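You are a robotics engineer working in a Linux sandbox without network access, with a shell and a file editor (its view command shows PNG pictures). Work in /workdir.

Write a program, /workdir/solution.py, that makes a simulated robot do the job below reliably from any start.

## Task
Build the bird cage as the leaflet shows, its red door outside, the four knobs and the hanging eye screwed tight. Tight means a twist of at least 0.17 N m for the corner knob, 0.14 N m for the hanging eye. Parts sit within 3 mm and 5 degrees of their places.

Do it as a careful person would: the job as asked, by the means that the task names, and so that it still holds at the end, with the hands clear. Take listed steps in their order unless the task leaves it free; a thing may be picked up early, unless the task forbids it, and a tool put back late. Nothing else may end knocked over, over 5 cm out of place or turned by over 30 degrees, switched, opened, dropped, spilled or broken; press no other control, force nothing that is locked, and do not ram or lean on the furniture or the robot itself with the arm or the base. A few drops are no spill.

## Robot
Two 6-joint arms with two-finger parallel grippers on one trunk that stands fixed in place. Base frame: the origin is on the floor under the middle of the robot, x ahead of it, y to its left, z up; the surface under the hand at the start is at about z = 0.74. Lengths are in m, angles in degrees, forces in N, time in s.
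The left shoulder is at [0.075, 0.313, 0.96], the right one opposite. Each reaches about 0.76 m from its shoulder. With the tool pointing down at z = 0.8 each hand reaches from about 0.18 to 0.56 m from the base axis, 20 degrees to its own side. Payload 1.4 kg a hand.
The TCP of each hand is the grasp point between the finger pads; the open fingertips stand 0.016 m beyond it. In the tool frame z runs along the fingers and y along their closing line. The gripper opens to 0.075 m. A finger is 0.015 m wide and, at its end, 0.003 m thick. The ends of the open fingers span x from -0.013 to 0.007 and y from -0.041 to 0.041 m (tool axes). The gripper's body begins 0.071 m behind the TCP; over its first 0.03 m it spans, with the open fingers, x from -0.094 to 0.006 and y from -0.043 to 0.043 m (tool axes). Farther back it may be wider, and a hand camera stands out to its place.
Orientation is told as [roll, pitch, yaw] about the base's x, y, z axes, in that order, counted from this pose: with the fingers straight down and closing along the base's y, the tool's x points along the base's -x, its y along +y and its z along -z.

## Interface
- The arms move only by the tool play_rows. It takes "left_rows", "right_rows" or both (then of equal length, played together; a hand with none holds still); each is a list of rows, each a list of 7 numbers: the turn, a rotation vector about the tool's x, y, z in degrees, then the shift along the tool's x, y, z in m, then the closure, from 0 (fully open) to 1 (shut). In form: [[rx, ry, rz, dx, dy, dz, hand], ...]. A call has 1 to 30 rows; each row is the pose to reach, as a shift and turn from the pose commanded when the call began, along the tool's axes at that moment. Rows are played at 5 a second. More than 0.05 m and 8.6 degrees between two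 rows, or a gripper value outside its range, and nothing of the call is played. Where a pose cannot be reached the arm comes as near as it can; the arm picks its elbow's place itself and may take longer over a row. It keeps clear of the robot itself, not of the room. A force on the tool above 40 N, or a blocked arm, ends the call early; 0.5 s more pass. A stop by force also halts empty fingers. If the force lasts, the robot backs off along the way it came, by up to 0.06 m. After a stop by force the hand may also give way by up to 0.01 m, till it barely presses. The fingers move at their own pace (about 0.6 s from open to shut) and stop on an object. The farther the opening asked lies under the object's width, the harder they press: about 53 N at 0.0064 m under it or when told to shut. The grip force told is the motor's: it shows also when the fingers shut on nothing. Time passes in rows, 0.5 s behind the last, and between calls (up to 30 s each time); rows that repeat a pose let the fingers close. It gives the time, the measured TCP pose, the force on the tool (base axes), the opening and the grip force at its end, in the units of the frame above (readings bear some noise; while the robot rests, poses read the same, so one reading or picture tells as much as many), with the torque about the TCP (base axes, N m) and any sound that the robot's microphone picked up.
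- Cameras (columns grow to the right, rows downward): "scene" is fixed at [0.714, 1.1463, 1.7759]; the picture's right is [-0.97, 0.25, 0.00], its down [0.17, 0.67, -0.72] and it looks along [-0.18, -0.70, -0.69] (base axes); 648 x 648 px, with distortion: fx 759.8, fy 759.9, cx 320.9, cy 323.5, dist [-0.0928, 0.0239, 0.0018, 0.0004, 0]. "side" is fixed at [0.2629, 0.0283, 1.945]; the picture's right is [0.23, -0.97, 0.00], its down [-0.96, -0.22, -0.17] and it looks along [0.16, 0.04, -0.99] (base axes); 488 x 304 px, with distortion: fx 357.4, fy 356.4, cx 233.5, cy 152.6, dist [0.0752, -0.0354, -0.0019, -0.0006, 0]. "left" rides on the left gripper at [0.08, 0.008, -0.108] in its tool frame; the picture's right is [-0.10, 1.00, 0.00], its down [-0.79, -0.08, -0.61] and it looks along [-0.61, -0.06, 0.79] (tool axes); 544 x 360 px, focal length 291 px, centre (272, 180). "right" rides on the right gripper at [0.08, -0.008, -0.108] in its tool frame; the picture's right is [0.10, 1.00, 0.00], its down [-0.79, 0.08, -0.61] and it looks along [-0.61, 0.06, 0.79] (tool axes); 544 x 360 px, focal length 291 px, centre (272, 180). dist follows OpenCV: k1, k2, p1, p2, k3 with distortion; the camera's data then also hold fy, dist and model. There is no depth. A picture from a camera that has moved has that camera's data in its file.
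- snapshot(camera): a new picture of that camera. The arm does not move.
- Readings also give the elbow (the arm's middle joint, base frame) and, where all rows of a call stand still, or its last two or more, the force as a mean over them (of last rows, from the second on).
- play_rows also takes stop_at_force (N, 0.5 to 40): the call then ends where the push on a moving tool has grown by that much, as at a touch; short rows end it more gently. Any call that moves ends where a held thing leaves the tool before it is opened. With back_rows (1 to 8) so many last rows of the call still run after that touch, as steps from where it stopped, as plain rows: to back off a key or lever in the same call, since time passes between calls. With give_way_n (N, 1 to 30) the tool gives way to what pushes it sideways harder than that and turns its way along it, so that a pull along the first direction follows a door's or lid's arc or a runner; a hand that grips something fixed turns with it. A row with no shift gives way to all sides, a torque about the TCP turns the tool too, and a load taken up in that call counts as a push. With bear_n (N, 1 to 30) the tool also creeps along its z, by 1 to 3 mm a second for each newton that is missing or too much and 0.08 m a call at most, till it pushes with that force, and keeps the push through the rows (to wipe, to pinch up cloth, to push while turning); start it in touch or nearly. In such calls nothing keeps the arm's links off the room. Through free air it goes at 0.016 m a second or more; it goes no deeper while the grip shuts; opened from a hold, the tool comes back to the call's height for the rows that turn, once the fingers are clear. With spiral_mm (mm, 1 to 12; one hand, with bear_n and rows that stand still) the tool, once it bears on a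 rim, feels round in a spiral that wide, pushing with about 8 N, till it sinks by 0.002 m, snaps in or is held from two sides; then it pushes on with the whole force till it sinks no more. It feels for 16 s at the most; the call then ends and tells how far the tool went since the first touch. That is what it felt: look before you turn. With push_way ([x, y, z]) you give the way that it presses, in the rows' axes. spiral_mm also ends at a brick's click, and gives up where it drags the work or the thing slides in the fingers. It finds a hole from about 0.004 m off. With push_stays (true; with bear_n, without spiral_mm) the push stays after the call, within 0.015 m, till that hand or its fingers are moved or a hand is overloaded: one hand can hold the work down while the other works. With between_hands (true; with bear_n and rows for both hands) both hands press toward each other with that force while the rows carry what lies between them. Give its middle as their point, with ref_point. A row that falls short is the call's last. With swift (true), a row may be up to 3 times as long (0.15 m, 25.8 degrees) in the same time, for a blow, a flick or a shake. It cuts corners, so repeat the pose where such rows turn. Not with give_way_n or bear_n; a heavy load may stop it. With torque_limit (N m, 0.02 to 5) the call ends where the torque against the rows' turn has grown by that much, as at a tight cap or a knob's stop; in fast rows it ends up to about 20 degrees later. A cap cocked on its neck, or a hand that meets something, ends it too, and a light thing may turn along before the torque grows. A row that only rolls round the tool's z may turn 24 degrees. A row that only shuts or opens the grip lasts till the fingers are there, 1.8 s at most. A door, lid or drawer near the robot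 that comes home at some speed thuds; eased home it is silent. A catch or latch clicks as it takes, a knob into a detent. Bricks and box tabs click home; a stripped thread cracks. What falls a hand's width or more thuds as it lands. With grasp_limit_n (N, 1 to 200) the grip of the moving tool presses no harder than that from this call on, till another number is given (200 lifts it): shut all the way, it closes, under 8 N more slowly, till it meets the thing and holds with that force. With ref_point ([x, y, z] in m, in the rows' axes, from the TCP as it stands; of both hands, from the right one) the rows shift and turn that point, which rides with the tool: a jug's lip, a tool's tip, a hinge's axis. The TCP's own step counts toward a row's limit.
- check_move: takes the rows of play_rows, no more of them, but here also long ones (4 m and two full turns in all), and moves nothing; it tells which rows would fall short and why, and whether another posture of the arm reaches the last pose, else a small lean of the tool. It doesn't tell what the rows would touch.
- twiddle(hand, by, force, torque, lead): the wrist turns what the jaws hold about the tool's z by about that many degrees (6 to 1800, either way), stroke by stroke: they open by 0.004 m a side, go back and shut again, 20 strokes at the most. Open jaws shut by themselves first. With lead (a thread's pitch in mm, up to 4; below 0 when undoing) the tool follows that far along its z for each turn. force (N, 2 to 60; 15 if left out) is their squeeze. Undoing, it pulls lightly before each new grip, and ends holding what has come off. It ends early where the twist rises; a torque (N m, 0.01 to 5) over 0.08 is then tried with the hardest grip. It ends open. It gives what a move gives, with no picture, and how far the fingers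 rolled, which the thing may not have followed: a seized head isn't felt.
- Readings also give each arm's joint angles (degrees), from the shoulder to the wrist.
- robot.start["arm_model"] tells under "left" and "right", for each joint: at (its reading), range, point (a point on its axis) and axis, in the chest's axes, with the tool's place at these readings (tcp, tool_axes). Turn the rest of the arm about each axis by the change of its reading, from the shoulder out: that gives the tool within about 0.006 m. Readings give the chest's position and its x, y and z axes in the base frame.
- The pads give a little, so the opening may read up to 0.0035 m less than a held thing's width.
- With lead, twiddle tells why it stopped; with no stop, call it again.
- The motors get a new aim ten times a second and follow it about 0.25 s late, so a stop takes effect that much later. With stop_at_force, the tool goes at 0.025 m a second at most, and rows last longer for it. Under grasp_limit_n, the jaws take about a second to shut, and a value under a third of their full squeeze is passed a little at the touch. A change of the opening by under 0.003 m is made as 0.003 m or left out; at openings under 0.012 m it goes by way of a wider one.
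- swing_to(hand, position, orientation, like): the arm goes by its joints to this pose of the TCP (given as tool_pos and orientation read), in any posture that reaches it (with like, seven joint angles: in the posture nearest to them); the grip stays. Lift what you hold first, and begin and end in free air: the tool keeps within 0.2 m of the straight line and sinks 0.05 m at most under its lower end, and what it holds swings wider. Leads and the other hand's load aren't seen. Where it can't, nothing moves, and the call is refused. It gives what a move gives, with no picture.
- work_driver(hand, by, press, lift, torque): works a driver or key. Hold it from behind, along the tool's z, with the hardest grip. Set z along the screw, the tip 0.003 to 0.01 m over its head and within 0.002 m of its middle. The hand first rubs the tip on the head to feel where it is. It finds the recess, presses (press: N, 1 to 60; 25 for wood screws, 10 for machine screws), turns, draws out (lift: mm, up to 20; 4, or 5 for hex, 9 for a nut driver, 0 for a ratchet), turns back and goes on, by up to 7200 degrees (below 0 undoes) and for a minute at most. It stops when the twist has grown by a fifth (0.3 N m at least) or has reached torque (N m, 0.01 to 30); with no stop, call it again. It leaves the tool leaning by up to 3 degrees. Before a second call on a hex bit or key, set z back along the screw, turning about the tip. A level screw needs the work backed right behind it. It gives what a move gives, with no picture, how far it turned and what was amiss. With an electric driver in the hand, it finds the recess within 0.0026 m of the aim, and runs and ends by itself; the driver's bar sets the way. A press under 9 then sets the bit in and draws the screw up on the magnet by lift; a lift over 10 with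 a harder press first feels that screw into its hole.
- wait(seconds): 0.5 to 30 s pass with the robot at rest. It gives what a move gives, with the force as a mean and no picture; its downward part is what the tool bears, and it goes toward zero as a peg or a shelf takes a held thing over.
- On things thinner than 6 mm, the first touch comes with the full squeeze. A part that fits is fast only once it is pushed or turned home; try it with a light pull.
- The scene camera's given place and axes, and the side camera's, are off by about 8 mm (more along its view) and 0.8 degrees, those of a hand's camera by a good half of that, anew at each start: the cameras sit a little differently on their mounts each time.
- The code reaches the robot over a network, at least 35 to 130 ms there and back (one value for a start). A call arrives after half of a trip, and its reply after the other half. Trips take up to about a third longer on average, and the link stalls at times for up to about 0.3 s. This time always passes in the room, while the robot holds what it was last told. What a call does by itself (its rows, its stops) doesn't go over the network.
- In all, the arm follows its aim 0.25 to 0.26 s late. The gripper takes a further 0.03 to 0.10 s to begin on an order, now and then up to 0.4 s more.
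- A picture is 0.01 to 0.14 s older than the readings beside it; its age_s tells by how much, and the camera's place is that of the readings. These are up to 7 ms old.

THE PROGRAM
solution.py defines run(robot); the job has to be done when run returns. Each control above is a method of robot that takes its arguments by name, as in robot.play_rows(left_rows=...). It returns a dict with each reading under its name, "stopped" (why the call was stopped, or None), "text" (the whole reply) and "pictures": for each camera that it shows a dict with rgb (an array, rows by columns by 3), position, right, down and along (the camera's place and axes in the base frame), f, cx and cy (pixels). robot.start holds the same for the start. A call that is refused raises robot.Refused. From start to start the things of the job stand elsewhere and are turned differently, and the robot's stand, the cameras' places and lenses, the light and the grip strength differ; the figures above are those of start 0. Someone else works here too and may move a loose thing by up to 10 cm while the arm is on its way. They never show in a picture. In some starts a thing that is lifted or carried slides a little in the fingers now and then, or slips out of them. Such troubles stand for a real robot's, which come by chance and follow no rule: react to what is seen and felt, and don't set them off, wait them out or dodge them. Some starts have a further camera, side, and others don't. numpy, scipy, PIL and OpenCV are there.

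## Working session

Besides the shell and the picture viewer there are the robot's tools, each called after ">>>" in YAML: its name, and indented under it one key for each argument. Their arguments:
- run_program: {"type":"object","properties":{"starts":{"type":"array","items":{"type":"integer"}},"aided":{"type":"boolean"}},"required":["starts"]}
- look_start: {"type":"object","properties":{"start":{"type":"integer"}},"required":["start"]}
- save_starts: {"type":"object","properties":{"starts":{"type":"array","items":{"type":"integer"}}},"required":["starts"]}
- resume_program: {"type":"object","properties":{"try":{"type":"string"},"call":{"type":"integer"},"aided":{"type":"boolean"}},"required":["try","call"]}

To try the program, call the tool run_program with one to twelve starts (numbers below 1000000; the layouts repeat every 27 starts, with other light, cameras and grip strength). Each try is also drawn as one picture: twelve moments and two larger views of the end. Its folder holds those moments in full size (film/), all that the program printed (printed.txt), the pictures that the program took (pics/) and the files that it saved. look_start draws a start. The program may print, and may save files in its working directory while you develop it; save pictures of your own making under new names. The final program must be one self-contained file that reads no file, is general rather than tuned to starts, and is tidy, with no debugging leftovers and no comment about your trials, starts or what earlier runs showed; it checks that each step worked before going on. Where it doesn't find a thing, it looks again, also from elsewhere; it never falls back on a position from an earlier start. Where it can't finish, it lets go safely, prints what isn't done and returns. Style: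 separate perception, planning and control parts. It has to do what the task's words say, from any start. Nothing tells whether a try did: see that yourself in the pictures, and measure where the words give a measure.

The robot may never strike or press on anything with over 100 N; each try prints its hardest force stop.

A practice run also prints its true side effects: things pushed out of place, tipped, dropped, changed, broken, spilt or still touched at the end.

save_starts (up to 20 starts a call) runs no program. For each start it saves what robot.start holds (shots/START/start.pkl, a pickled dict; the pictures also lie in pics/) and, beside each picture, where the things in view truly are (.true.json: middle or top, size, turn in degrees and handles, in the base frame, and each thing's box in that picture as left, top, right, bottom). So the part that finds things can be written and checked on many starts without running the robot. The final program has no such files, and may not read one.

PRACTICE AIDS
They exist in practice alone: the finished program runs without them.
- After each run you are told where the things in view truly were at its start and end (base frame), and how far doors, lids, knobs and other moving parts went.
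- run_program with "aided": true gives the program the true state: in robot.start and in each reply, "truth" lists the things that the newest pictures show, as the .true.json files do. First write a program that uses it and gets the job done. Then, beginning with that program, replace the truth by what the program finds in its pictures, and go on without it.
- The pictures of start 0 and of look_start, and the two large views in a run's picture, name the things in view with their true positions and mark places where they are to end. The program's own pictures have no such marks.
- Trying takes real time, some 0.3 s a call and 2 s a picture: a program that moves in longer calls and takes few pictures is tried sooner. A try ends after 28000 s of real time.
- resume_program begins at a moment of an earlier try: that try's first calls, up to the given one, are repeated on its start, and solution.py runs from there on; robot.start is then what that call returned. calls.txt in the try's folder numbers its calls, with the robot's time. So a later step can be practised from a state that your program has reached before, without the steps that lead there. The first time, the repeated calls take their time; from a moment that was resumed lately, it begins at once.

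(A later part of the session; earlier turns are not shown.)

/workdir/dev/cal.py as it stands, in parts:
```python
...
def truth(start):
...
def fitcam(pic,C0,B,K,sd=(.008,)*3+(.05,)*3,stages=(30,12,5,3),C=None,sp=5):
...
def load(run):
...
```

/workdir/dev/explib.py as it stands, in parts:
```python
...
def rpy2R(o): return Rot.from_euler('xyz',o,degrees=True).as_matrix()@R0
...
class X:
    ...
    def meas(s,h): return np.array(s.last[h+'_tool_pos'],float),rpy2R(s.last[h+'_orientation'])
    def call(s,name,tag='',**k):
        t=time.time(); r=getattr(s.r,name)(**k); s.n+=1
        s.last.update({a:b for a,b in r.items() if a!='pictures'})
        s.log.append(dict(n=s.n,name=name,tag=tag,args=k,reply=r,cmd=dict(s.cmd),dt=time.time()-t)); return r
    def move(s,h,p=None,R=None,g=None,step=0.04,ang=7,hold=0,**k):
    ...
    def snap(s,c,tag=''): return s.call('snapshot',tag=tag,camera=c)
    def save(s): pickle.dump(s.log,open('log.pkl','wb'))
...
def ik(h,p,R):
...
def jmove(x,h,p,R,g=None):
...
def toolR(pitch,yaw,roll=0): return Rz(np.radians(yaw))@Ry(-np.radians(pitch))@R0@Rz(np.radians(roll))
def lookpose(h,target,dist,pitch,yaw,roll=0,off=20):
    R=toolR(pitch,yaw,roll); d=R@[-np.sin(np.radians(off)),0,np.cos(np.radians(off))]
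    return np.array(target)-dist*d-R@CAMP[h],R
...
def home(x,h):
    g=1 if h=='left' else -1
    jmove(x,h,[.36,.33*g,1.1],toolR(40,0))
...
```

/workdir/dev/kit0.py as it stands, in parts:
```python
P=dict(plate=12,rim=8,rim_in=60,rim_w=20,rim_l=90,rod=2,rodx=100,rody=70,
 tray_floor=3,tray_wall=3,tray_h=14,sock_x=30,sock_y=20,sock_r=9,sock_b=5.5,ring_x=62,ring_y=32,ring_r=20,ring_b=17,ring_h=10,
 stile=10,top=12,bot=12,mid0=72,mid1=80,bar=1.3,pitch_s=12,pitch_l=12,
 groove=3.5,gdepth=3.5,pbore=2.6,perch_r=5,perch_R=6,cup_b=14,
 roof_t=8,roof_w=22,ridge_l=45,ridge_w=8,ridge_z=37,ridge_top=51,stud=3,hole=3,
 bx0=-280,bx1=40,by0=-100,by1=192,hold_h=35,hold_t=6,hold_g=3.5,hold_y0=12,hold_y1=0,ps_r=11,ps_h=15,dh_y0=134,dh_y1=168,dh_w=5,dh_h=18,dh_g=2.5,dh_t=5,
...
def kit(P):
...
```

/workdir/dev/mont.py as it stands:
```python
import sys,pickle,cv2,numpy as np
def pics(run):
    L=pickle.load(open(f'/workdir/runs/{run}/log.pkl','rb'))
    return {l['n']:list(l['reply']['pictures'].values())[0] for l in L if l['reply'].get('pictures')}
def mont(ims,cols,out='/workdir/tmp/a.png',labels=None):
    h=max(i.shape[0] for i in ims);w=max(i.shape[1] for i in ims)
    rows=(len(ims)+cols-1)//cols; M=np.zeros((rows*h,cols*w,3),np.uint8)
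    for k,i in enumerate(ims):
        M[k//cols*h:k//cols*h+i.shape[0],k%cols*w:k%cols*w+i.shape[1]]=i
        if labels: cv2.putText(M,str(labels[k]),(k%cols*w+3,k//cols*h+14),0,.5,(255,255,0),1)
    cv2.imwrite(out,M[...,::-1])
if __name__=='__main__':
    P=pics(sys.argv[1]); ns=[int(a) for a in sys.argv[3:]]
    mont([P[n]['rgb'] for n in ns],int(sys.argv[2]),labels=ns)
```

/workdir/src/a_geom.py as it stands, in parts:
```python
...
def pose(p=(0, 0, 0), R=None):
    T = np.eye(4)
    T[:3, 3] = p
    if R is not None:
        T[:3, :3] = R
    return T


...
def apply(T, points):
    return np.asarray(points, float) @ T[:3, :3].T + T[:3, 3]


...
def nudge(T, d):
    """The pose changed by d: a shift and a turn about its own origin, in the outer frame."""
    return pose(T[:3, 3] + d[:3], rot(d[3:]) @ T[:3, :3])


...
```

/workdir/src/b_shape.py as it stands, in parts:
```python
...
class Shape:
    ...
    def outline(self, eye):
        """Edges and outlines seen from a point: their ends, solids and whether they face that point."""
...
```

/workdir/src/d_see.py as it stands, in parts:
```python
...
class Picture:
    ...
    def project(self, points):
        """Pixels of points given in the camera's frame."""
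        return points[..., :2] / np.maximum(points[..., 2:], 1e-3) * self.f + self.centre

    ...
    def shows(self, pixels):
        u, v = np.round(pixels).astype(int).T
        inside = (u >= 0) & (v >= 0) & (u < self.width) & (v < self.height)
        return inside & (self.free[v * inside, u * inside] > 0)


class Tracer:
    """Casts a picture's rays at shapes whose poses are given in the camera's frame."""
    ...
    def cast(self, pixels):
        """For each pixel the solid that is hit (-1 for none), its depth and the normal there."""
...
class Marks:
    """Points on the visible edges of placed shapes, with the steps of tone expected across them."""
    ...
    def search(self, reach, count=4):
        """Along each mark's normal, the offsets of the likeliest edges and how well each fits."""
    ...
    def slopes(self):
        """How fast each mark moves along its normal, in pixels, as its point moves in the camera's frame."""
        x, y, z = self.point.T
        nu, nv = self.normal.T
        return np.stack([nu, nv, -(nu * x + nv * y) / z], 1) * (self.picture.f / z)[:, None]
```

View /workdir/tmp/a.png

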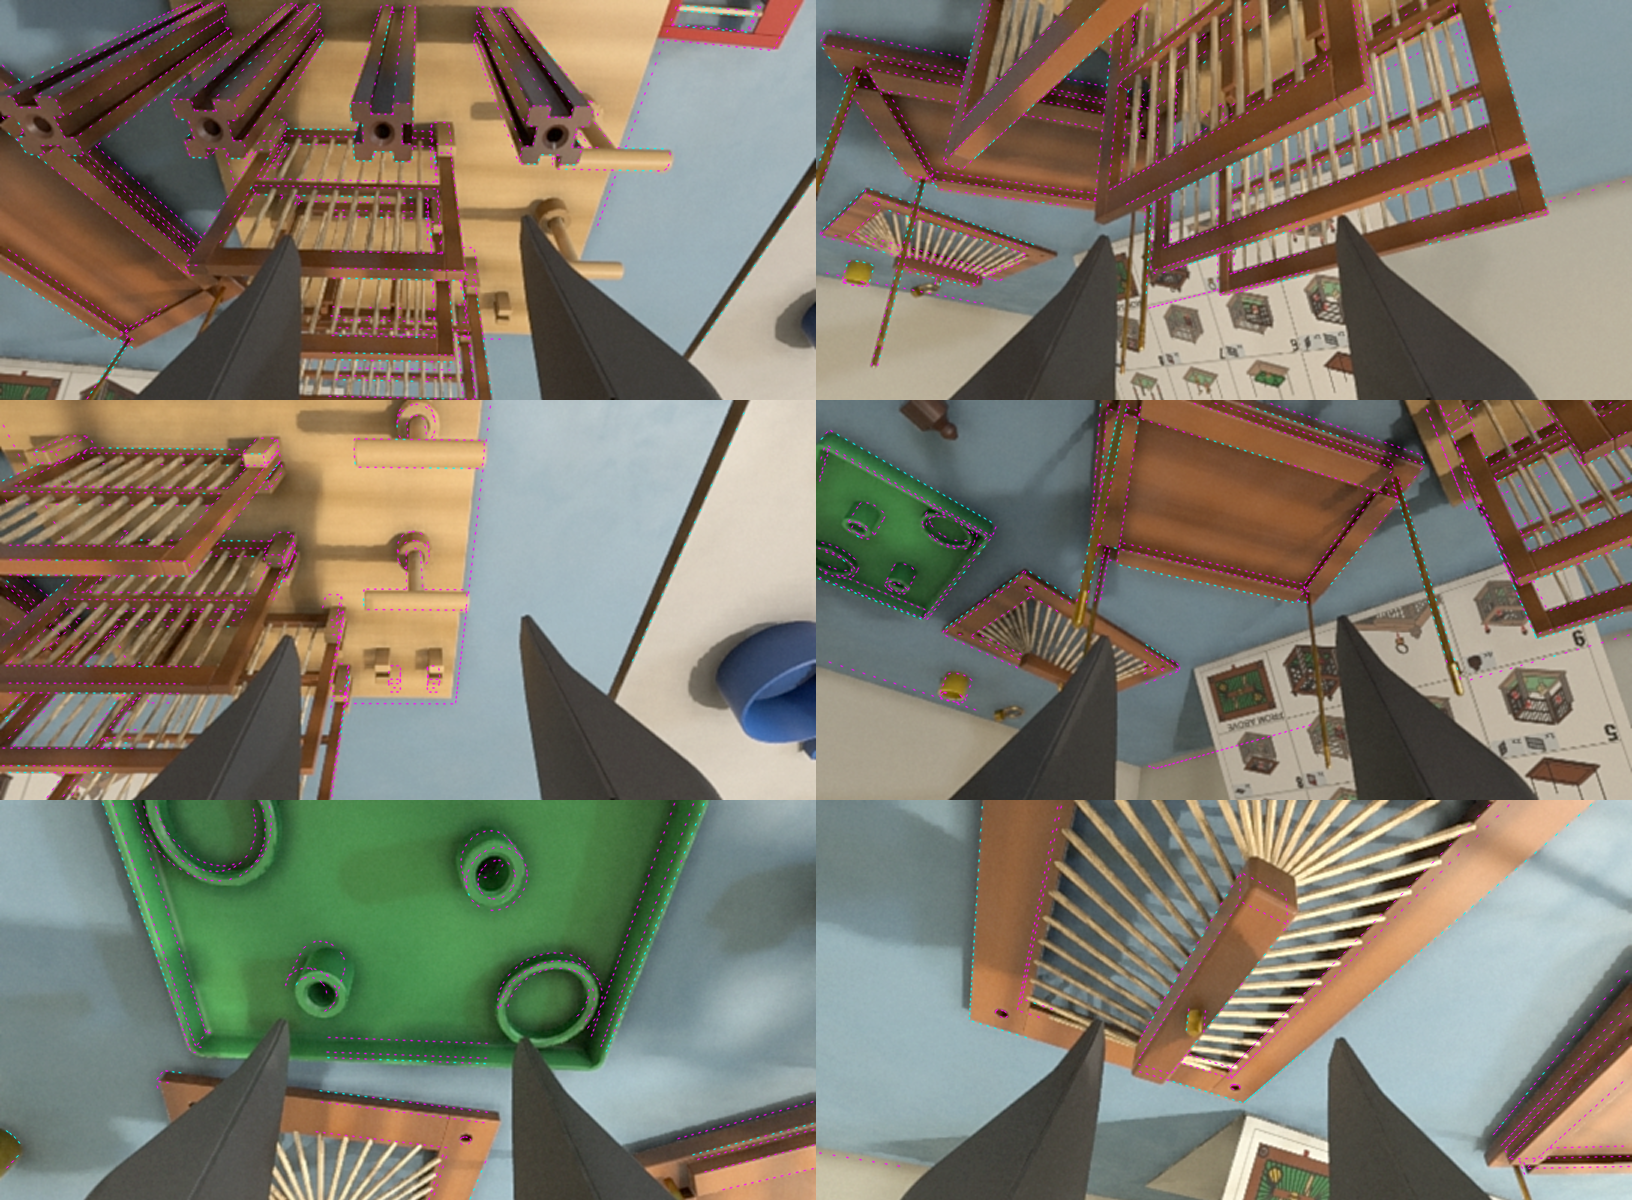

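```bash
cd /workdir/dev; cat > ba.py <<'E'
from cal import *
def bundle(sets,P,free,iters,kitf=None,verbose=True):
    """sets: list of dict(B=[[name,T,prior sd6]],pics=[pic with .C])"""
    kitf=kitf or kit
    for it,(reach,sig) in enumerate(iters):
        K=kitf(P); dK=[]
        for k in free:
            Q=dict(P);Q[k]+=.1;K2=kitf(Q)
            dK.append({n:K2[n] for n in K if not np.allclose(K2[n].corners,K[n].corners,atol=1e-7) or not np.allclose(K2[n].bore,K[n].bore,atol=1e-7)})
        n=len(free); blocks=[]; pri=[1/(4*MM)**2]*n; x0=[0]*n
        for S in sets:
            S['i']=n; n+=6*len(S['B'])
            for b in S['B']:
                if len(b)<4: b.append(b[1].copy())
                pri+=list(1/np.array(b[2])**2); x0+=list(gap(b[1],b[3]))
        for S in sets:
            for pic in S['pics']:
                C=pic.C; placed=[(K[b[0]],inv(C)@b[1]) for b in S['B']]
                M=Marks(pic,placed,[0 if b[0] in getattr(pic,'skip',()) else 4 for b in S['B']]); M.search(reach,3); pic.M=M
                gc=M.slopes(); g=gc@C[:3,:3].T; X=apply(C,M.point)
                Jc=-np.hstack([g,np.cross(X-C[:3,3],g)]); J=np.zeros((len(g),len(free)+6*len(S['B'])))
                for bi,b in enumerate(S['B']):
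                    m=M.body==bi
                    if not m.any(): continue
                    J[m,len(free)+6*bi:len(free)+6*bi+6]=np.hstack([g[m],np.cross(X[m]-b[1][:3,3],g[m])])
                    eye=inv(placed[bi][1])[:3,3]
                    for j,D in enumerate(dK):
                        if b[0] in D:
                            A,Bb,_,_=D[b[0]].outline(eye)
                            if len(A)!=len(K[b[0]].outline(eye)[0]): continue
                            loc=A[M.line[m]]+(Bb-A)[M.line[m]]*M.share[m,None]
                            J[m,j]=(((loc-M.local[m])@b[1][:3,:3].T)*g[m]).sum(1)/(.1*MM)
                idx=np.r_[np.arange(len(free)),S['i']+np.arange(6*len(S['B'])),n+np.arange(6)]
                blocks.append((pic,np.hstack([J,Jc]),idx)); pic.i=n; n+=6
                pri+=[1/.02**2]*3+[1/.1**2]*3; x0+=list(gap(C,pic.given))
        pri=np.array(pri);x0=np.array(x0);d=np.zeros(n)
        for s in (sig*2,sig*1.4,sig,sig,sig):
            H=np.diag(pri);b=-pri*x0
            for pic,J,idx in blocks:
                M=pic.M;r=M.offsets-(J@d[idx])[:,None]; w=M.fits/(1+(r/s)**2)**2; k=w.argmax(1); i=np.arange(len(k)); w=w[i,k]; pic.w=w; pic.r=r[i,k]
                H[np.ix_(idx,idx)]+=J.T@(J*w[:,None])/s**2; b[idx]+=J.T@(w*M.offsets[i,k])/s**2
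            d=np.linalg.solve(H,b)
        for j,k in enumerate(free): P[k]+=d[j]/MM
        for S in sets:
            for bi,b in enumerate(S['B']): b[1]=nudge(b[1],d[S['i']+6*bi:][:6])
            for pic in S['pics']: pic.C=nudge(pic.C,d[pic.i:pic.i+6])
        if verbose: print('it',it,np.mean([p.w.mean() for S in sets for p in S['pics']]).round(3))
    sd=np.sqrt(np.diag(np.linalg.inv(H)))
    print('  '.join(f'{k}={P[k]:.2f}({sd[j]/MM:.2f})' for j,k in enumerate(free)))
def prior(n):
    t=1e-5
    if n in('rack',): return [t]*6
    if n in('post','short','long','doorway'): return [.0004,.0004,t,.003,.003,.01]
    if n=='perch': return [.0005,.0005,t,.01,.01,.05]
    if n=='door': return [.003,.003,.002,.03,.03,.02]
    return [.0004,.0004,t,t,t,.006]
E
cat > t.py <<'E'
from ba import *
P.update(by1=188,dh_y0=122,dh_y1=158,dh_x=-5,hold_h=30,dw=0.,ty1=352)
K=kit(P);sets=[]
for run,st in(('004_start8',8),('005_start19',19)):
    B=truth(st);pics=load(run);use=[]
    for n,pic in pics.items():
        if pic.hand not in HANDS or pic.tag.startswith('leaf') or pic.tag in('eye','knob','door','cup'): continue
        Bn=[b for b in B if not(st==19 and n>34 and b[0]=='base')]
        if st==19 and n>34: pic.skip=('base','perch')
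        if st==19 and pic.tag=='base' or n in(94,96): continue
        C,M,w,r=fitcam(pic,pic.given,Bn,K);g=gap(C,pic.given);pic.C=C;pic.n=n
        print(st,n,pic.hand,pic.tag,len(w),w.mean().round(2),(g[:3]*1e3).round(1),(g[3:]/DEG).round(2))
        use.append(pic)
    sets.append(dict(B=[[n,T,prior(n)] for n,T in B],pics=use))
pickle.dump((sets,P),open('../tmp/sets.pkl','wb'))
E
python3 t.py
```

```text
8 29 left posts 1768 0.14 [-6.7 -8.6 -4.8] [-0.65 -2.41  6.04]
8 31 left posts 1751 0.13 [-6.1 -8.3 -4.4] [-2.29 -2.36  5.39]
8 33 left posts 1469 0.12 [-3.9 -6.8 -3.3] [-3.77 -2.26  3.8 ]
8 35 left panels 1177 0.17 [-5.6 -8.5 -2.1] [-3.43 -1.74  5.02]
8 37 left panels 1483 0.15 [-11.5  -4.1  -3.5] [-3.2   0.04  4.81]
8 39 left panels 1110 0.17 [ 3.1 -5.9 -2.3] [-2.81 -3.58  4.88]
8 41 left perch 1186 0.13 [-7.6 -8.7 -2.3] [-0.05 -2.66  6.02]
8 43 left perch 1099 0.13 [-0.5 -6.8 -2.8] [-1.64 -3.38  5.21]
8 45 left perch 894 0.17 [ 4.  -5.8 -3.3] [ 0.42 -3.13  6.39]
8 48 left base 1332 0.16 [-13.3  -4.1  -3.7] [-2.74  0.29  5.3 ]
8 50 left base 1729 0.14 [-9.7 -9.   2.9] [-3.74  0.82  5.06]
8 53 right tray 752 0.13 [-0.1  2.7 -7.6] [-1.69 -0.74 -0.08]
8 55 right tray 682 0.15 [-0.3 -4.3 -3.8] [-0.85 -0.66  0.05]
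8 57 right tray 1132 0.1 [-1.   0.6 -6.4] [-1.69 -0.74  0.18]
8 59 right tray 680 0.14 [ 0.3  2.2 -7.5] [-1.14 -0.75  0.71]
8 61 right roof 608 0.18 [-1.   2.5 -4.7] [-0.8   0.3  -0.41]
8 63 right roof 626 0.17 [-0.1  1.9 -5. ] [-0.54  0.43 -0.57]
19 17 right tray 709 0.14 [ 1.1  4.6 -0.2] [ 0.26  1.28 -0.81]
19 19 right tray 928 0.13 [-3.2 -3.2  0.1] [ 0.33  2.5  -0.61]
19 21 right tray 962 0.13 [-2.6  6.4  0.6] [ 0.13  1.97 -0.13]
19 23 right tray 901 0.11 [9.5 3.1 0. ] [ 0.48  1.18 -0.66]
19 25 right tray 1322 0.11 [-4.3  1.8 -3.9] [0.44 1.48 0.17]
19 27 right roof 502 0.19 [-4.9  4.3 -0.5] [ 1.26  1.17 -0.01]
19 29 right roof 458 0.21 [-6.2  0.2 -0. ] [1.78 1.15 0.55]
19 31 right roof 912 0.16 [-4.5  2.7 -5.3] [1.39 1.27 0.57]
19 33 right roof 922 0.15 [-2.6  4.4 -2.3] [0.79 1.86 0.53]
19 65 left perch 1037 0.11 [-3.5 -7.7  0.3] [ 3.19 -1.28 -2.  ]
19 67 left perch 1565 0.11 [-1.3 -8.4 -0.6] [ 3.27 -1.07 -1.77]
19 69 left perch 1248 0.09 [-10.4  -6.2 -13.7] [ 1.79 -3.3  -2.08]
19 71 left perch 1151 0.11 [-0.1 -5.1 -5.8] [ 1.93 -0.91 -2.9 ]
19 74 left rack 910 0.16 [ 1.1 -9.8 -4.2] [ 3.44 -2.14 -0.97]
19 76 left rack 1554 0.14 [-0.9 -8.8 -0. ] [ 3.48 -1.99 -0.96]
19 78 left rack 1679 0.13 [-2.5 -8.4  1.5] [ 3.36 -1.7  -1.81]
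19 80 left rack 1020 0.15 [ 2.6 -6.2 -4.6] [ 3.3  -2.15 -0.93]
19 82 left rack 1511 0.14 [-3.  -8.4  1.6] [ 3.22 -1.97 -1.84]
19 84 left rack 1559 0.13 [-0.6 -6.8 -8.1] [ 2.73 -2.44 -2.13]
19 86 left rack 1388 0.14 [-6.5 -9.3  2.1] [ 2.36 -2.47 -2.36]
19 88 left rack 1211 0.13 [ -1.   -6.1 -10.6] [ 3.51 -1.82 -2.29]
19 90 left rack 1301 0.12 [-2.2 -9.7 -1.4] [ 2.79 -1.92 -2.38]
19 92 left rack 1593 0.11 [ 1.1 -2.6 -6.3] [ 3.27 -1.9  -1.44]
```

```bash
cd /workdir/dev; cat > t.py <<'E'
from ba import *
sets,P=pickle.load(open('../tmp/sets.pkl','rb'));P['dw']=8.;P['dh_x']=-5.
free='plate rim rim_in rim_w rod tray_floor tray_wall tray_h sock_x sock_y sock_r sock_b ring_x ring_y ring_r ring_b ring_h stile top bot mid0 mid1 groove gdepth perch_r perch_R roof_t roof_w ridge_l ridge_w ridge_z ridge_top stud hole bx0 bx1 by0 by1 hold_h hold_t hold_g hold_y0 hold_y1 ps_r ps_h dh_y0 dh_y1 dh_w dh_h dh_g dh_t dh_x tx0 ty0 ty1 tx1'.split()
bundle(sets,P,free,[(10,2.5),(8,2),(6,1.4),(5,1),(4,.7),(3,.6)])
for S in sets:
    for p in S['pics']: del p.M
pickle.dump((sets,P),open('../tmp/sets2.pkl','wb'))
def rect(S,name,origin,ux,uy,w,h,res=.25,k=0,best=6):
    b=[b for b in S['B'] if b[0]==name][k]; K=kit(P)
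    X,Y=np.meshgrid(np.arange(-w/2,w/2,res),np.arange(h/2,-h/2,-res)); Pt=apply(b[1],(np.array(origin)+X[...,None]*np.array(ux)+Y[...,None]*np.array(uy))*MM)
    acc=0;ws=1e-9; nrm=b[1][:3,:3]@np.cross(ux,uy)
    for p in S['pics']:
        if name in getattr(p,'skip',()): continue
        Pc=apply(inv(p.C),Pt); uv=p.project(Pc); v=p.C[:3,3]-Pt; dist=np.linalg.norm(v,axis=2); cs=np.abs(v@nrm)/dist
        ok=p.shows(uv.reshape(-1,2)).reshape(X.shape)&(Pc[...,2]>.02)
        if not ok.any(): continue
        tr=Tracer(p,[(K[c[0]],inv(p.C)@c[1]) for c in S['B'] if c is not b and c[0]!='rack'])
        sub=uv[::4,::4].reshape(-1,2); dep=np.concatenate([tr.cast(sub[i:i+4000])[1] for i in range(0,len(sub),4000)]).reshape(uv[::4,::4].shape[:2])
        vis=cv2.resize(cv2.erode((dep>Pc[::4,::4,2]).astype('uint8'),np.ones((3,3))),X.shape[::-1],interpolation=0)
        wt=(ok*vis*(cs/dist**2)**3)[...,None]
        acc=acc+wt*cv2.remap(p.rgb,uv.astype('f'),None,cv2.INTER_CUBIC);ws=ws+wt
    im=(255*(np.clip(acc/ws,0,255)/255)**.75).astype('uint8')
    for x in range(-int(w/20)*10,int(w/2),10):
        u=int((x+w/2)/res); cv2.line(im,(u,0),(u,6),(0,255,255)); 
        if x%20==0: cv2.putText(im,str(x),(u-8,18),0,.35,(0,255,255))
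    for y in range(-int(h/20)*10,int(h/2),10):
        v=int((h/2-y)/res); cv2.line(im,(0,v),(6,v),(0,255,255)); cv2.putText(im,str(y+int(np.dot(origin,uy))),(8,v+4),0,.35,(0,255,255))
    return im
mont([rect(sets[0],'short',(0,0,70),(1,0,0),(0,0,1),200,170),rect(sets[1],'doorway',(0,0,70),(1,0,0),(0,0,1),200,170),rect(sets[0],'long',(0,0,70),(1,0,0),(0,0,1),200,170),rect(sets[1],'doorway',(0,-11,70),(1,0,0),(0,0,1),200,170)],2)
E
python3 t.py
```

```text
it 0 0.264
it 1 0.265
it 2 0.257
it 3 0.235
it 4 0.211
it 5 0.205
plate=13.88(0.09)  rim=8.56(0.09)  rim_in=60.01(0.07)  rim_w=19.85(0.09)  rod=2.08(0.02)  tray_floor=4.44(0.19)  tray_wall=3.13(0.05)  tray_h=15.61(0.08)  sock_x=27.97(0.06)  sock_y=21.99(0.06)  sock_r=9.26(0.05)  sock_b=9.24(0.06)  ring_x=60.93(4.00)  ring_y=31.26(4.00)  ring_r=18.37(4.00)  ring_b=18.37(4.00)  ring_h=12.87(4.00)  stile=8.06(0.03)  top=13.07(0.03)  bot=10.76(0.10)  mid0=74.63(0.05)  mid1=79.32(0.05)  groove=3.69(0.03)  gdepth=3.41(0.04)  perch_r=4.73(0.10)  perch_R=5.98(0.04)  roof_t=7.14(0.05)  roof_w=27.01(0.05)  ridge_l=51.24(0.13)  ridge_w=7.64(0.06)  ridge_z=36.77(0.12)  ridge_top=52.50(0.09)  stud=2.43(0.16)  hole=2.92(0.17)  bx0=-290.59(0.08)  bx1=29.70(0.10)  by0=-110.28(0.08)  by1=185.73(0.07)  hold_h=39.68(0.11)  hold_t=6.83(0.08)  hold_g=3.64(0.06)  hold_y0=9.46(0.07)  hold_y1=2.01(0.06)  ps_r=12.24(0.07)  ps_h=16.23(0.14)  dh_y0=124.66(0.23)  dh_y1=160.03(0.28)  dh_w=5.44(0.19)  dh_h=18.27(0.36)  dh_g=3.40(0.25)  dh_t=0.06(0.31)  dh_x=-7.43(0.35)  tx0=-335.99(0.41)  ty0=-863.09(0.51)  ty1=346.10(0.17)  tx1=354.56(0.47)
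```

View /workdir/tmp/a.png

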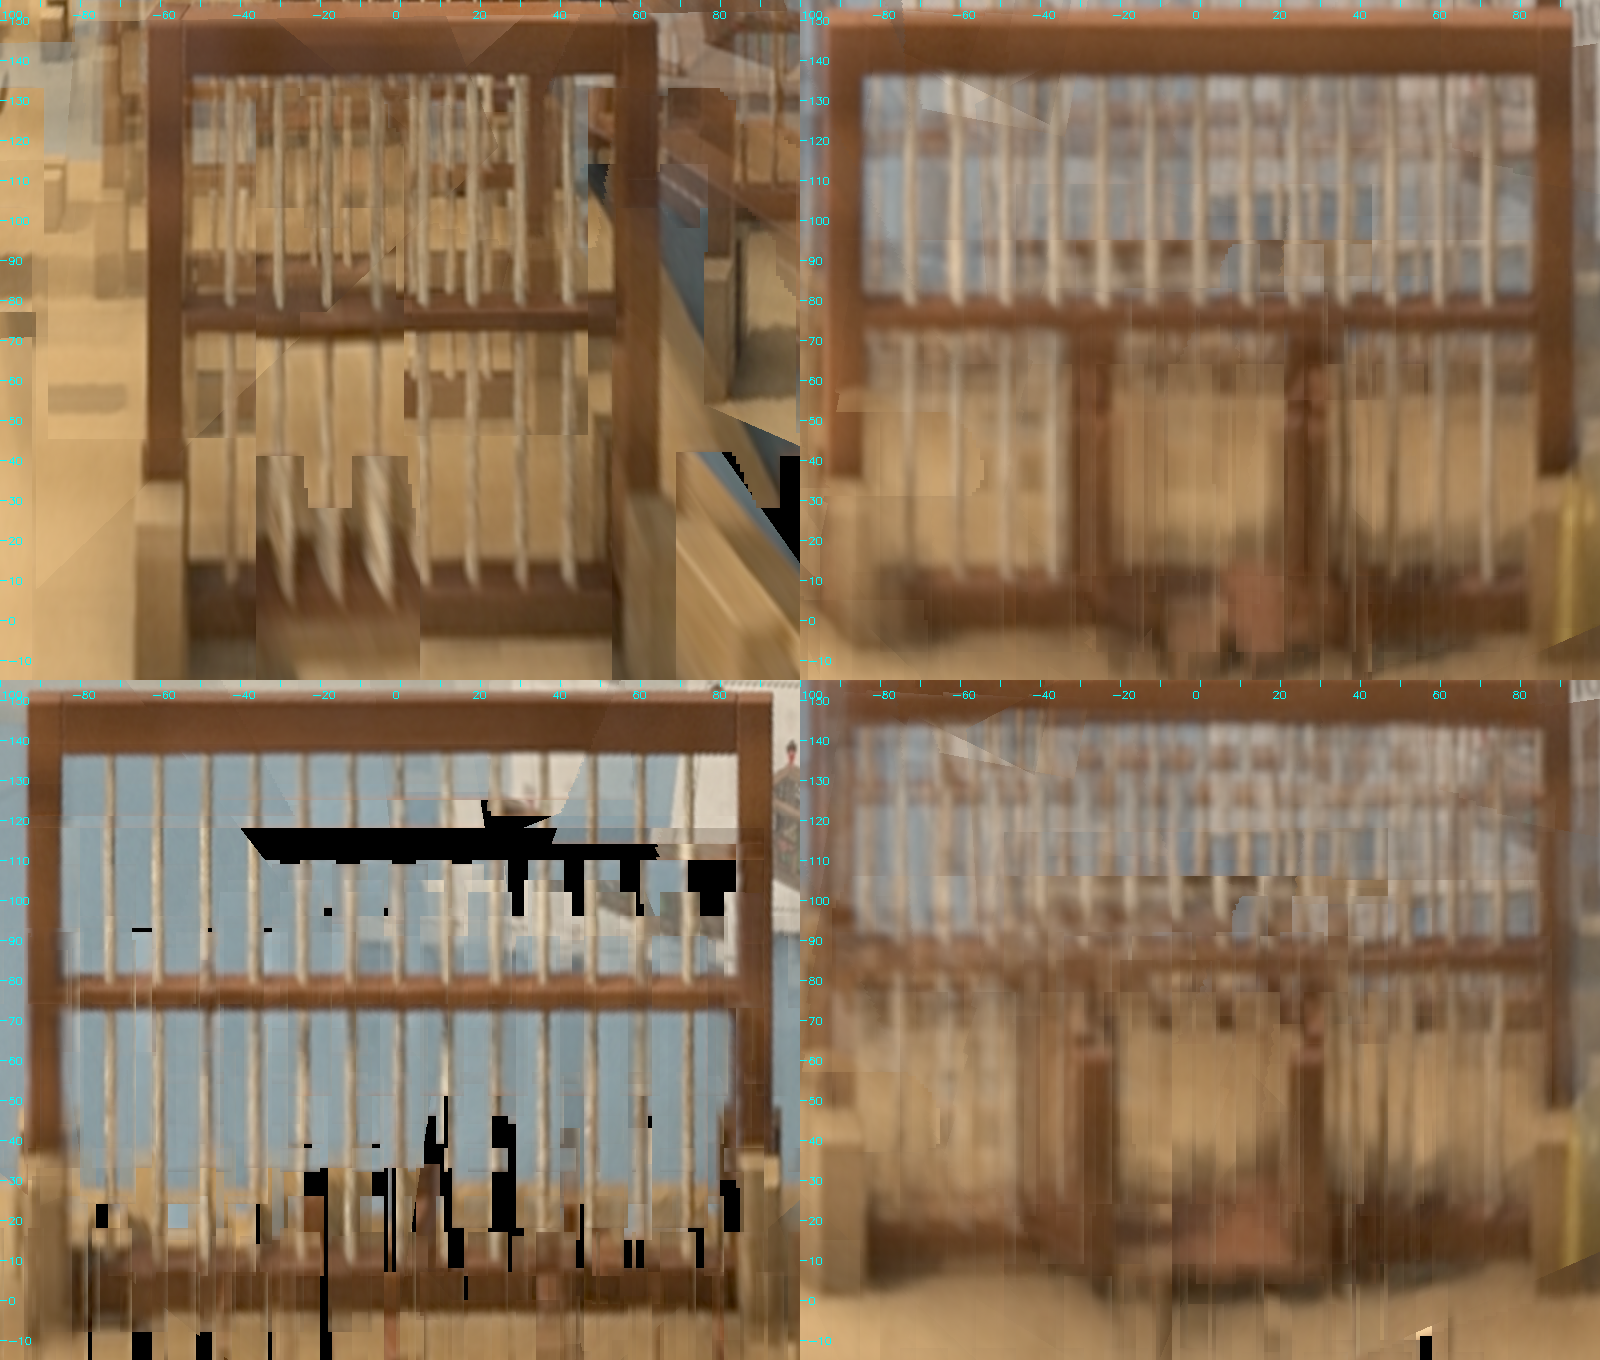

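```bash
cd /workdir/dev; cat > t.py <<'E'
from ba import *
import explib as E
sets,P=pickle.load(open('../tmp/sets2.pkl','rb'))
P.update(plate=14,rim=8,rim_w=20,rim_in=60,rod=2,tray_floor=4,tray_wall=3,tray_h=16,sock_x=28,sock_y=22,sock_r=9.3,sock_b=5.6,ring_x=61,ring_y=32,ring_r=20,ring_b=17,ring_h=12,stile=8,top=13,bot=10,mid0=74.5,mid1=79.5,pitch_s=12.22,pitch_l=12.14,bars=1,dh_g=2.7,dh_t=6,dh_x=-5,dh_y0=125,dh_y1=160,dh_h=20)
free='plate rim rim_in rim_w rod tray_floor tray_wall tray_h sock_x sock_y sock_r ring_x ring_y ring_r ring_h stile top bot mid0 mid1 groove gdepth perch_r perch_R roof_t roof_w ridge_l ridge_w ridge_z ridge_top stud hole bx0 bx1 by0 by1 hold_h hold_t hold_g hold_y0 hold_y1 ps_r ps_h dh_y0 dh_y1 dh_w dh_h dh_x tx0 ty0 ty1 tx1 bar pitch_s pitch_l'.split()
bundle(sets,P,free,[(5,1.2),(4,1),(4,.7),(3,.6)])
bundle(sets,P,free+['sock_b','ring_b','dh_g','dh_t'],[(2.5,.5),(2.5,.5)])
np.set_printoptions(precision=2,suppress=True,linewidth=200)
for S in sets:
    for p in S['pics']:
        del p.M
        h=p.hand;q=np.array(p.read[h+'_joint angles'])[[0,1,3,4,5,6]]
        T=pose(p.read[h+'_tool_pos'],E.rpy2R(p.read[h+'_orientation']))
        mount=inv(T)@p.given; Tt=p.C@inv(mount); qt=E.ik(h,Tt[:3,3],Tt[:3,:3]); g=gap(Tt,T)
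        print(p.n,h,q,'dq',None if qt is None else qt-E.ik(h,T[:3,3],T[:3,:3]),'tcp',g[:3]*1e3, 'rot(tool)',T[:3,:3].T@g[3:]/DEG)
    print(mount[:3,3],mount[:3,:3].round(4))
pickle.dump((sets,P),open('../tmp/sets3.pkl','wb'))
E
python3 t.py
```

```text
it 0 0.25
it 1 0.237
it 2 0.208
it 3 0.196
plate=13.92(0.09)  rim=8.55(0.09)  rim_in=60.03(0.07)  rim_w=19.87(0.10)  rod=2.08(0.02)  tray_floor=3.68(0.18)  tray_wall=3.03(0.05)  tray_h=15.58(0.08)  sock_x=27.99(0.07)  sock_y=22.07(0.07)  sock_r=9.25(0.05)  ring_x=59.92(0.08)  ring_y=31.14(0.08)  ring_r=19.63(0.08)  ring_h=11.42(0.13)  stile=8.18(0.03)  top=13.08(0.03)  bot=10.77(0.09)  mid0=74.61(0.05)  mid1=79.31(0.05)  groove=3.69(0.03)  gdepth=3.40(0.05)  perch_r=4.74(0.10)  perch_R=5.98(0.04)  roof_t=7.15(0.05)  roof_w=26.98(0.05)  ridge_l=51.27(0.13)  ridge_w=7.61(0.06)  ridge_z=36.72(0.12)  ridge_top=52.53(0.09)  stud=2.43(0.17)  hole=2.95(0.16)  bx0=-290.60(0.07)  bx1=29.91(0.10)  by0=-110.27(0.08)  by1=185.72(0.06)  hold_h=39.77(0.11)  hold_t=6.83(0.08)  hold_g=3.67(0.06)  hold_y0=9.50(0.07)  hold_y1=2.01(0.06)  ps_r=12.22(0.07)  ps_h=16.28(0.14)  dh_y0=124.54(0.26)  dh_y1=157.78(0.26)  dh_w=6.80(0.20)  dh_h=18.10(0.35)  dh_x=-3.48(0.38)  tx0=-336.18(0.41)  ty0=-863.25(0.50)  ty1=346.25(0.15)  tx1=355.28(0.46)  bar=1.41(0.01)  pitch_s=12.05(0.01)  pitch_l=12.05(0.00)
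it 0 0.181
it 1 0.181
plate=13.79(0.08)  rim=8.64(0.08)  rim_in=60.03(0.06)  rim_w=19.91(0.08)  rod=2.08(0.02)  tray_floor=3.78(0.16)  tray_wall=3.05(0.04)  tray_h=15.57(0.07)  sock_x=28.01(0.06)  sock_y=22.07(0.06)  sock_r=9.26(0.04)  ring_x=59.96(0.07)  ring_y=31.15(0.08)  ring_r=19.67(0.08)  ring_h=11.40(0.12)  stile=8.18(0.03)  top=13.08(0.02)  bot=10.74(0.08)  mid0=74.60(0.04)  mid1=79.31(0.04)  groove=3.69(0.02)  gdepth=3.41(0.04)  perch_r=4.74(0.09)  perch_R=5.98(0.03)  roof_t=7.14(0.05)  roof_w=26.98(0.05)  ridge_l=51.23(0.11)  ridge_w=7.63(0.05)  ridge_z=36.72(0.11)  ridge_top=52.53(0.08)  stud=2.40(0.15)  hole=2.94(0.14)  bx0=-290.62(0.07)  bx1=29.91(0.09)  by0=-110.27(0.07)  by1=185.75(0.06)  hold_h=39.76(0.09)  hold_t=6.83(0.07)  hold_g=3.68(0.05)  hold_y0=9.49(0.06)  hold_y1=1.99(0.05)  ps_r=12.23(0.06)  ps_h=16.27(0.13)  dh_y0=124.45(0.23)  dh_y1=157.70(0.26)  dh_w=6.76(0.18)  dh_h=17.97(0.41)  dh_x=-3.23(0.37)  tx0=-336.18(0.36)  ty0=-863.40(0.44)  ty1=346.27(0.13)  tx1=355.29(0.41)  bar=1.42(0.01)  pitch_s=12.05(0.01)  pitch_l=12.05(0.00)  sock_b=6.36(0.09)  ring_b=17.05(0.07)  dh_g=1.54(0.50)  dh_t=7.20(0.59)
29 left [-19.4  19.5  89.8  70.4  89.5 -19.1] dq [-1.5  -2.01  2.6  -2.49 -1.71  4.56] tcp [-2.16 -0.77 -1.11] rot(tool) [ 1.05 -2.33 -6.02]
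31 left [-24.    1.7 111.5  48.9  82.3 -22.5] dq [-1.98 -1.68  1.97 -1.8  -2.25  4.28] tcp [-2.86 -0.04  0.32] rot(tool) [ 0.89 -2.23 -5.91]
33 left [-30.1 -14.4 131.9  27.1  71.7 -24. ] dq [-2.72 -1.38  1.6  -1.32 -3.32  4.03] tcp [-3.86  0.24  1.51] rot(tool) [ 0.92 -2.31 -5.72]
35 left [-11.8  12.5 103.   34.9  83.9 -10.3] dq [-1.5  -1.85  2.61 -2.37 -2.03  4.91] tcp [-3.33  0.27  1.34] rot(tool) [ 1.02 -1.91 -6.  ]
37 left [-18.2  20.8  90.8  51.4  65.  -54.4] dq [-1.41 -1.23  1.85 -1.54 -1.96  4.59] tcp [-4.84  0.88  1.38] rot(tool) [-0.17 -2.07 -5.39]
39 left [ -4.2  18.2  95.8  41.7 106.7  31.6] dq [-0.99 -2.09  3.18 -3.   -1.45  5.13] tcp [-0.04 -0.18  0.12] rot(tool) [ 1.75 -0.74 -6.52]
41 left [-29.2  42.9  54.8  81.9  90.5 -29. ] dq [-1.46 -2.01  3.41 -3.18 -1.9   4.62] tcp [-1.68  1.19 -1.6 ] rot(tool) [ 0.86 -2.44 -6.07]
43 left [-31.5  11.3 101.5  47.7  89.7  -2. ] dq [-1.78 -1.4   2.02 -2.35 -2.29  4.39] tcp [-0.17  1.29  0.03] rot(tool) [ 1.68 -1.77 -6.02]
45 left [-33.5  46.   49.5  84.1  89.7  26.1] dq [-1.08 -2.05  3.42 -3.21 -1.54  4.88] tcp [3.22 2.43 0.37] rot(tool) [ 2.22 -0.91 -5.92]
48 left [ 14.5   8.4  96.7  56.2  81.7 -23.6] dq [-0.86 -2.45  3.28 -2.33 -1.17  5.32] tcp [-6.76 -0.34 -0.89] rot(tool) [ 0.24 -1.82 -5.89]
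50 left [ 23.9 -15.7 122.4  43.7  91.9   3.4] dq [-0.5  -2.79  2.83 -1.72 -1.01  5.44] tcp [-6.58 -2.17 -1.37] rot(tool) [ 0.93 -1.57 -5.91]
53 right [ 26.5  32.7 104.   42.6  89.8  26.3] dq [ 0.1   0.66  0.28 -0.75  1.19  0.07] tcp [ 0.83 -2.74 -5.34] rot(tool) [ 1.15 -0.37 -0.03]
55 right [ 36.7  32.6 105.5  42.3  90.  -22.8] dq [-0.21  0.66  0.44 -0.73  1.18 -0.1 ] tcp [ 1.31 -4.84 -4.95] rot(tool) [0.94 0.8  0.1 ]
57 right [ 31.8  15.3 130.6  14.8  87.3  -8.1] dq [ 0.18  1.08  0.38 -1.04  1.29 -0.11] tcp [ 0.42 -3.12 -6.3 ] rot(tool) [ 1.17  0.59 -0.26]
59 right [23.5 47.1 82.8 63.4 84.4 22.4] dq [ 0.17  0.35  0.51 -1.07  0.96 -0.27] tcp [ 0.72 -1.77 -5.44] rot(tool) [ 0.85 -0.56 -0.46]
61 right [16.  47.  73.7 40.8 88.3 -3.6] dq [ 0.5   0.67  0.26 -0.34  1.23  0.51] tcp [-1.89  0.59 -6.51] rot(tool) [1.03 0.66 0.05]
63 right [ 15.   27.5 112.6   0.9  86.9  -4. ] dq [ 0.49  1.13 -0.21 -0.27  1.3   0.48] tcp [-0.42  0.43 -7.1 ] rot(tool) [0.95 0.73 0.13]
[ 0.08 -0.01 -0.11] [[ 0.1  -0.79 -0.61]
 [ 1.    0.08  0.06]
 [ 0.   -0.61  0.79]]
17 right [17.9 37.4 90.4 52.3 90.4 17.6] dq [-0.07  1.05 -1.43  1.6  -1.15  0.7 ] tcp [-1.49  3.11 -0.22] rot(tool) [-0.72  1.52  0.77]
19 right [ 23.6  36.2  94.   50.6  90.1 -35.8] dq [-0.59  0.09  0.07  1.82 -1.28  0.28] tcp [-8.   -3.23  0.07] rot(tool) [-2.21  0.84  0.89]
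21 right [ 23.1  17.6 121.4  23.2  97.3  21.4] dq [ 0.54  1.13 -1.43  2.23 -1.06  1.09] tcp [-4.71  5.62 -1.65] rot(tool) [-0.43  2.17  0.35]
23 right [13.1 32.4 98.8 48.4 90.2 72.8] dq [-0.24  1.77 -2.56  1.55 -0.98  0.24] tcp [ 5.17  2.52 -0.47] rot(tool) [0.43 1.16 0.49]
25 right [ 24.8   3.7 145.4  -2.3  98.2  12.7] dq [ 0.32  0.85 -0.29  1.12 -0.85  0.97] tcp [-5.81  2.73 -4.88] rot(tool) [-0.63  1.82  0.47]
27 right [ 2.1 45.5 68.4 45.7 91.   2. ] dq [ 0.05  1.06 -1.45  2.16 -1.41  0.75] tcp [-3.91  4.94 -2.98] rot(tool) [-1.35  1.82  0.69]
29 right [  7.   36.   88.9  28.7 102.8  23.6] dq [-0.57 -0.06  0.26  1.02 -2.43  0.59] tcp [-5.47  2.06 -2.72] rot(tool) [-1.47  2.07  0.86]
31 right [ -2.5  34.   92.1  26.5  79.2 -19.5] dq [ 0.29  0.39 -0.17  1.71 -1.11  0.74] tcp [-6.91  6.37 -3.89] rot(tool) [-1.8   1.42  0.87]
33 right [  2.9  13.  131.2  -8.4  91.7   2. ] dq [ 0.11  0.81 -0.59  1.63 -1.31  0.63] tcp [-3.8   4.84 -5.87] rot(tool) [-1.3   1.9   0.51]
65 left [-22.4  35.4  83.7  59.   70.9 -81.2] dq [ 1.22 -3.12  5.83 -4.69  2.49 -0.81] tcp [-5.49 -3.6  -3.57] rot(tool) [-1.85  2.18  2.58]
67 left [-30.   28.8  98.4  44.1  57.  -72.5] dq [ 1.6  -2.76  4.87 -4.26  2.5  -0.62] tcp [-4.11 -6.71 -3.79] rot(tool) [-1.61  1.83  3.09]
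69 left [ -22.6   41.2   73.    73.6   71.6 -113. ] dq [ 0.8  -3.83  7.09 -5.29  2.4  -1.47] tcp [-6.95 -1.95 -3.72] rot(tool) [-0.55  2.97  2.83]
71 left [ -30.6   41.6   76.1   70.1   56.6 -103.4] dq [ 1.09 -3.6   6.67 -5.    2.3  -1.5 ] tcp [-6.56 -5.61 -5.11] rot(tool) [-0.43  2.61  3.44]
74 left [ 3.5 26.9 75.8 58.1 91.   3.1] dq [ 2.23 -0.87  1.65 -2.57  3.42 -0.19] tcp [ 3.51 -7.04 -0.06] rot(tool) [-2.55 -2.03  2.2 ]
76 left [ -8.7  14.2  94.1  48.8  72.2 -34.8] dq [ 2.5  -2.28  3.21 -3.28  3.52  0.12] tcp [-0.52 -7.21 -0.29] rot(tool) [-2.98  0.09  2.72]
78 left [-18.3  36.1  60.9  76.8  61.2 -76.6] dq [ 1.64 -4.26  7.24 -5.25  2.62 -0.7 ] tcp [-4.16 -6.36 -3.06] rot(tool) [-1.77  2.06  3.19]
80 left [ 15.6  18.9  88.2  52.1 110.5  41.3] dq [ 1.82  0.35 -0.28 -1.36  3.59 -0.38] tcp [ 5.88 -4.48  2.56] rot(tool) [-0.99 -3.31  1.46]
82 left [ -8.4  14.8  92.4  66.2  72.1 -67.1] dq [ 2.25 -3.21  4.54 -3.73  2.92 -0.15] tcp [-4.03 -5.49 -2.21] rot(tool) [-2.56  1.76  2.96]
84 left [ 3.4 26.5 75.4 78.2 89.7  3.3] dq [ 2.24 -1.38  2.66 -3.43  2.96  0.03] tcp [ 3.04 -5.26 -4.34] rot(tool) [-2.79 -2.35  2.16]
86 left [  7.6  19.3  86.3  75.7  90.1 -81.7] dq [ 2.11 -3.3   5.06 -3.81  2.73 -0.08] tcp [-5.11 -4.08 -1.11] rot(tool) [-2.48  2.41  2.13]
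88 left [-0.8 24.5 78.5 77.6 90.  58.8] dq [ 1.56 -0.47  1.23 -2.7   3.05 -0.96] tcp [ 4.68 -0.52 -4.96] rot(tool) [ 0.08 -3.62  2.47]
90 left [ -0.7  24.1  80.2  77.   90.2 -45.6] dq [ 2.33 -2.64  4.5  -3.89  2.67 -0.03] tcp [-1.49 -6.21 -2.95] rot(tool) [-3.37  0.45  2.31]
92 left [  5.5   5.4 103.4  59.4 105.   48.8] dq [ 1.63 -0.32  0.61 -1.91  3.13 -0.53] tcp [ 5.24 -0.2   0.41] rot(tool) [-0.34 -3.41  1.6 ]
[ 0.08  0.01 -0.11] [[-0.1  -0.79 -0.61]
 [ 1.   -0.08 -0.06]
 [-0.   -0.61  0.79]]
```

```bash
cd /workdir/dev; cat > e4.py <<'E'
def run(robot):
    x=X(robot); np.set_printoptions(precision=2,suppress=True,linewidth=200)
    home(x,'left');home(x,'right')
    for pit,yaw,roll in ((20,0,0),(20,-10,-90),(20,10,90),(80,30,0),(70,60,0),(70,60,90)):
        p=np.array([.42,-.1,1.0]); jmove(x,'right',p,toolR(pit,yaw,roll)); c=p-toolR(pit,yaw,roll)@[.02,0,.09]
        for lp,ly in ((55,-80),(50,-55)):
            b=lookpose('left',c,.33,lp,ly,0,22)
            if jmove(x,'left',*b): x.snap('left','hand'); print(x.n,pit,yaw,roll)
    home(x,'left');home(x,'right')
    for h,g in(('left',1),('right',-1)):
        jmove(x,h,[.36,.55*g,1.0] if h=='left' else [.45,-.45,.95],toolR(60,20) if h=='left' else toolR(60,0))
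        for c in (0,.3,.6,.8,1):
            r=x.move(h,g=c,hold=3); x.snap(h,'fingers'); print(x.n,h,c,r[h+'_opening'])
        x.move(h,g=0)
    h='left'
    for P0,R in (([.42,.3,1.0],toolR(20,0)),([.55,.1,1.05],toolR(70,-30))):
        jmove(x,h,P0,R); P0=np.array(P0)
        def rep(t):
            p,Rm=x.meas(h); print(t,'cmd',(x.cmd[h][0]-P0)*1e3,'meas',(p-P0)*1e3,'rot',Rot.from_matrix(Rm@x.cmd[h][1].T).as_rotvec(degrees=True),'F',x.last[h+'_contact_force'],x.last['clock'])
        rep('start'); x.call('wait',seconds=1); rep('wait'); x.call('wait',seconds=3); rep('wait')
        for ax in range(3):
            for d in (1,1,1,1,-1,-1,-1,-1,-1,-1,2):
                x.move(h,x.cmd[h][0]+np.eye(3)[ax]*d*1e-3); rep(f'ax{ax}')
    x.save()
E
cat explib.py e4.py > ../solution.py
```

```text
(no output)
```

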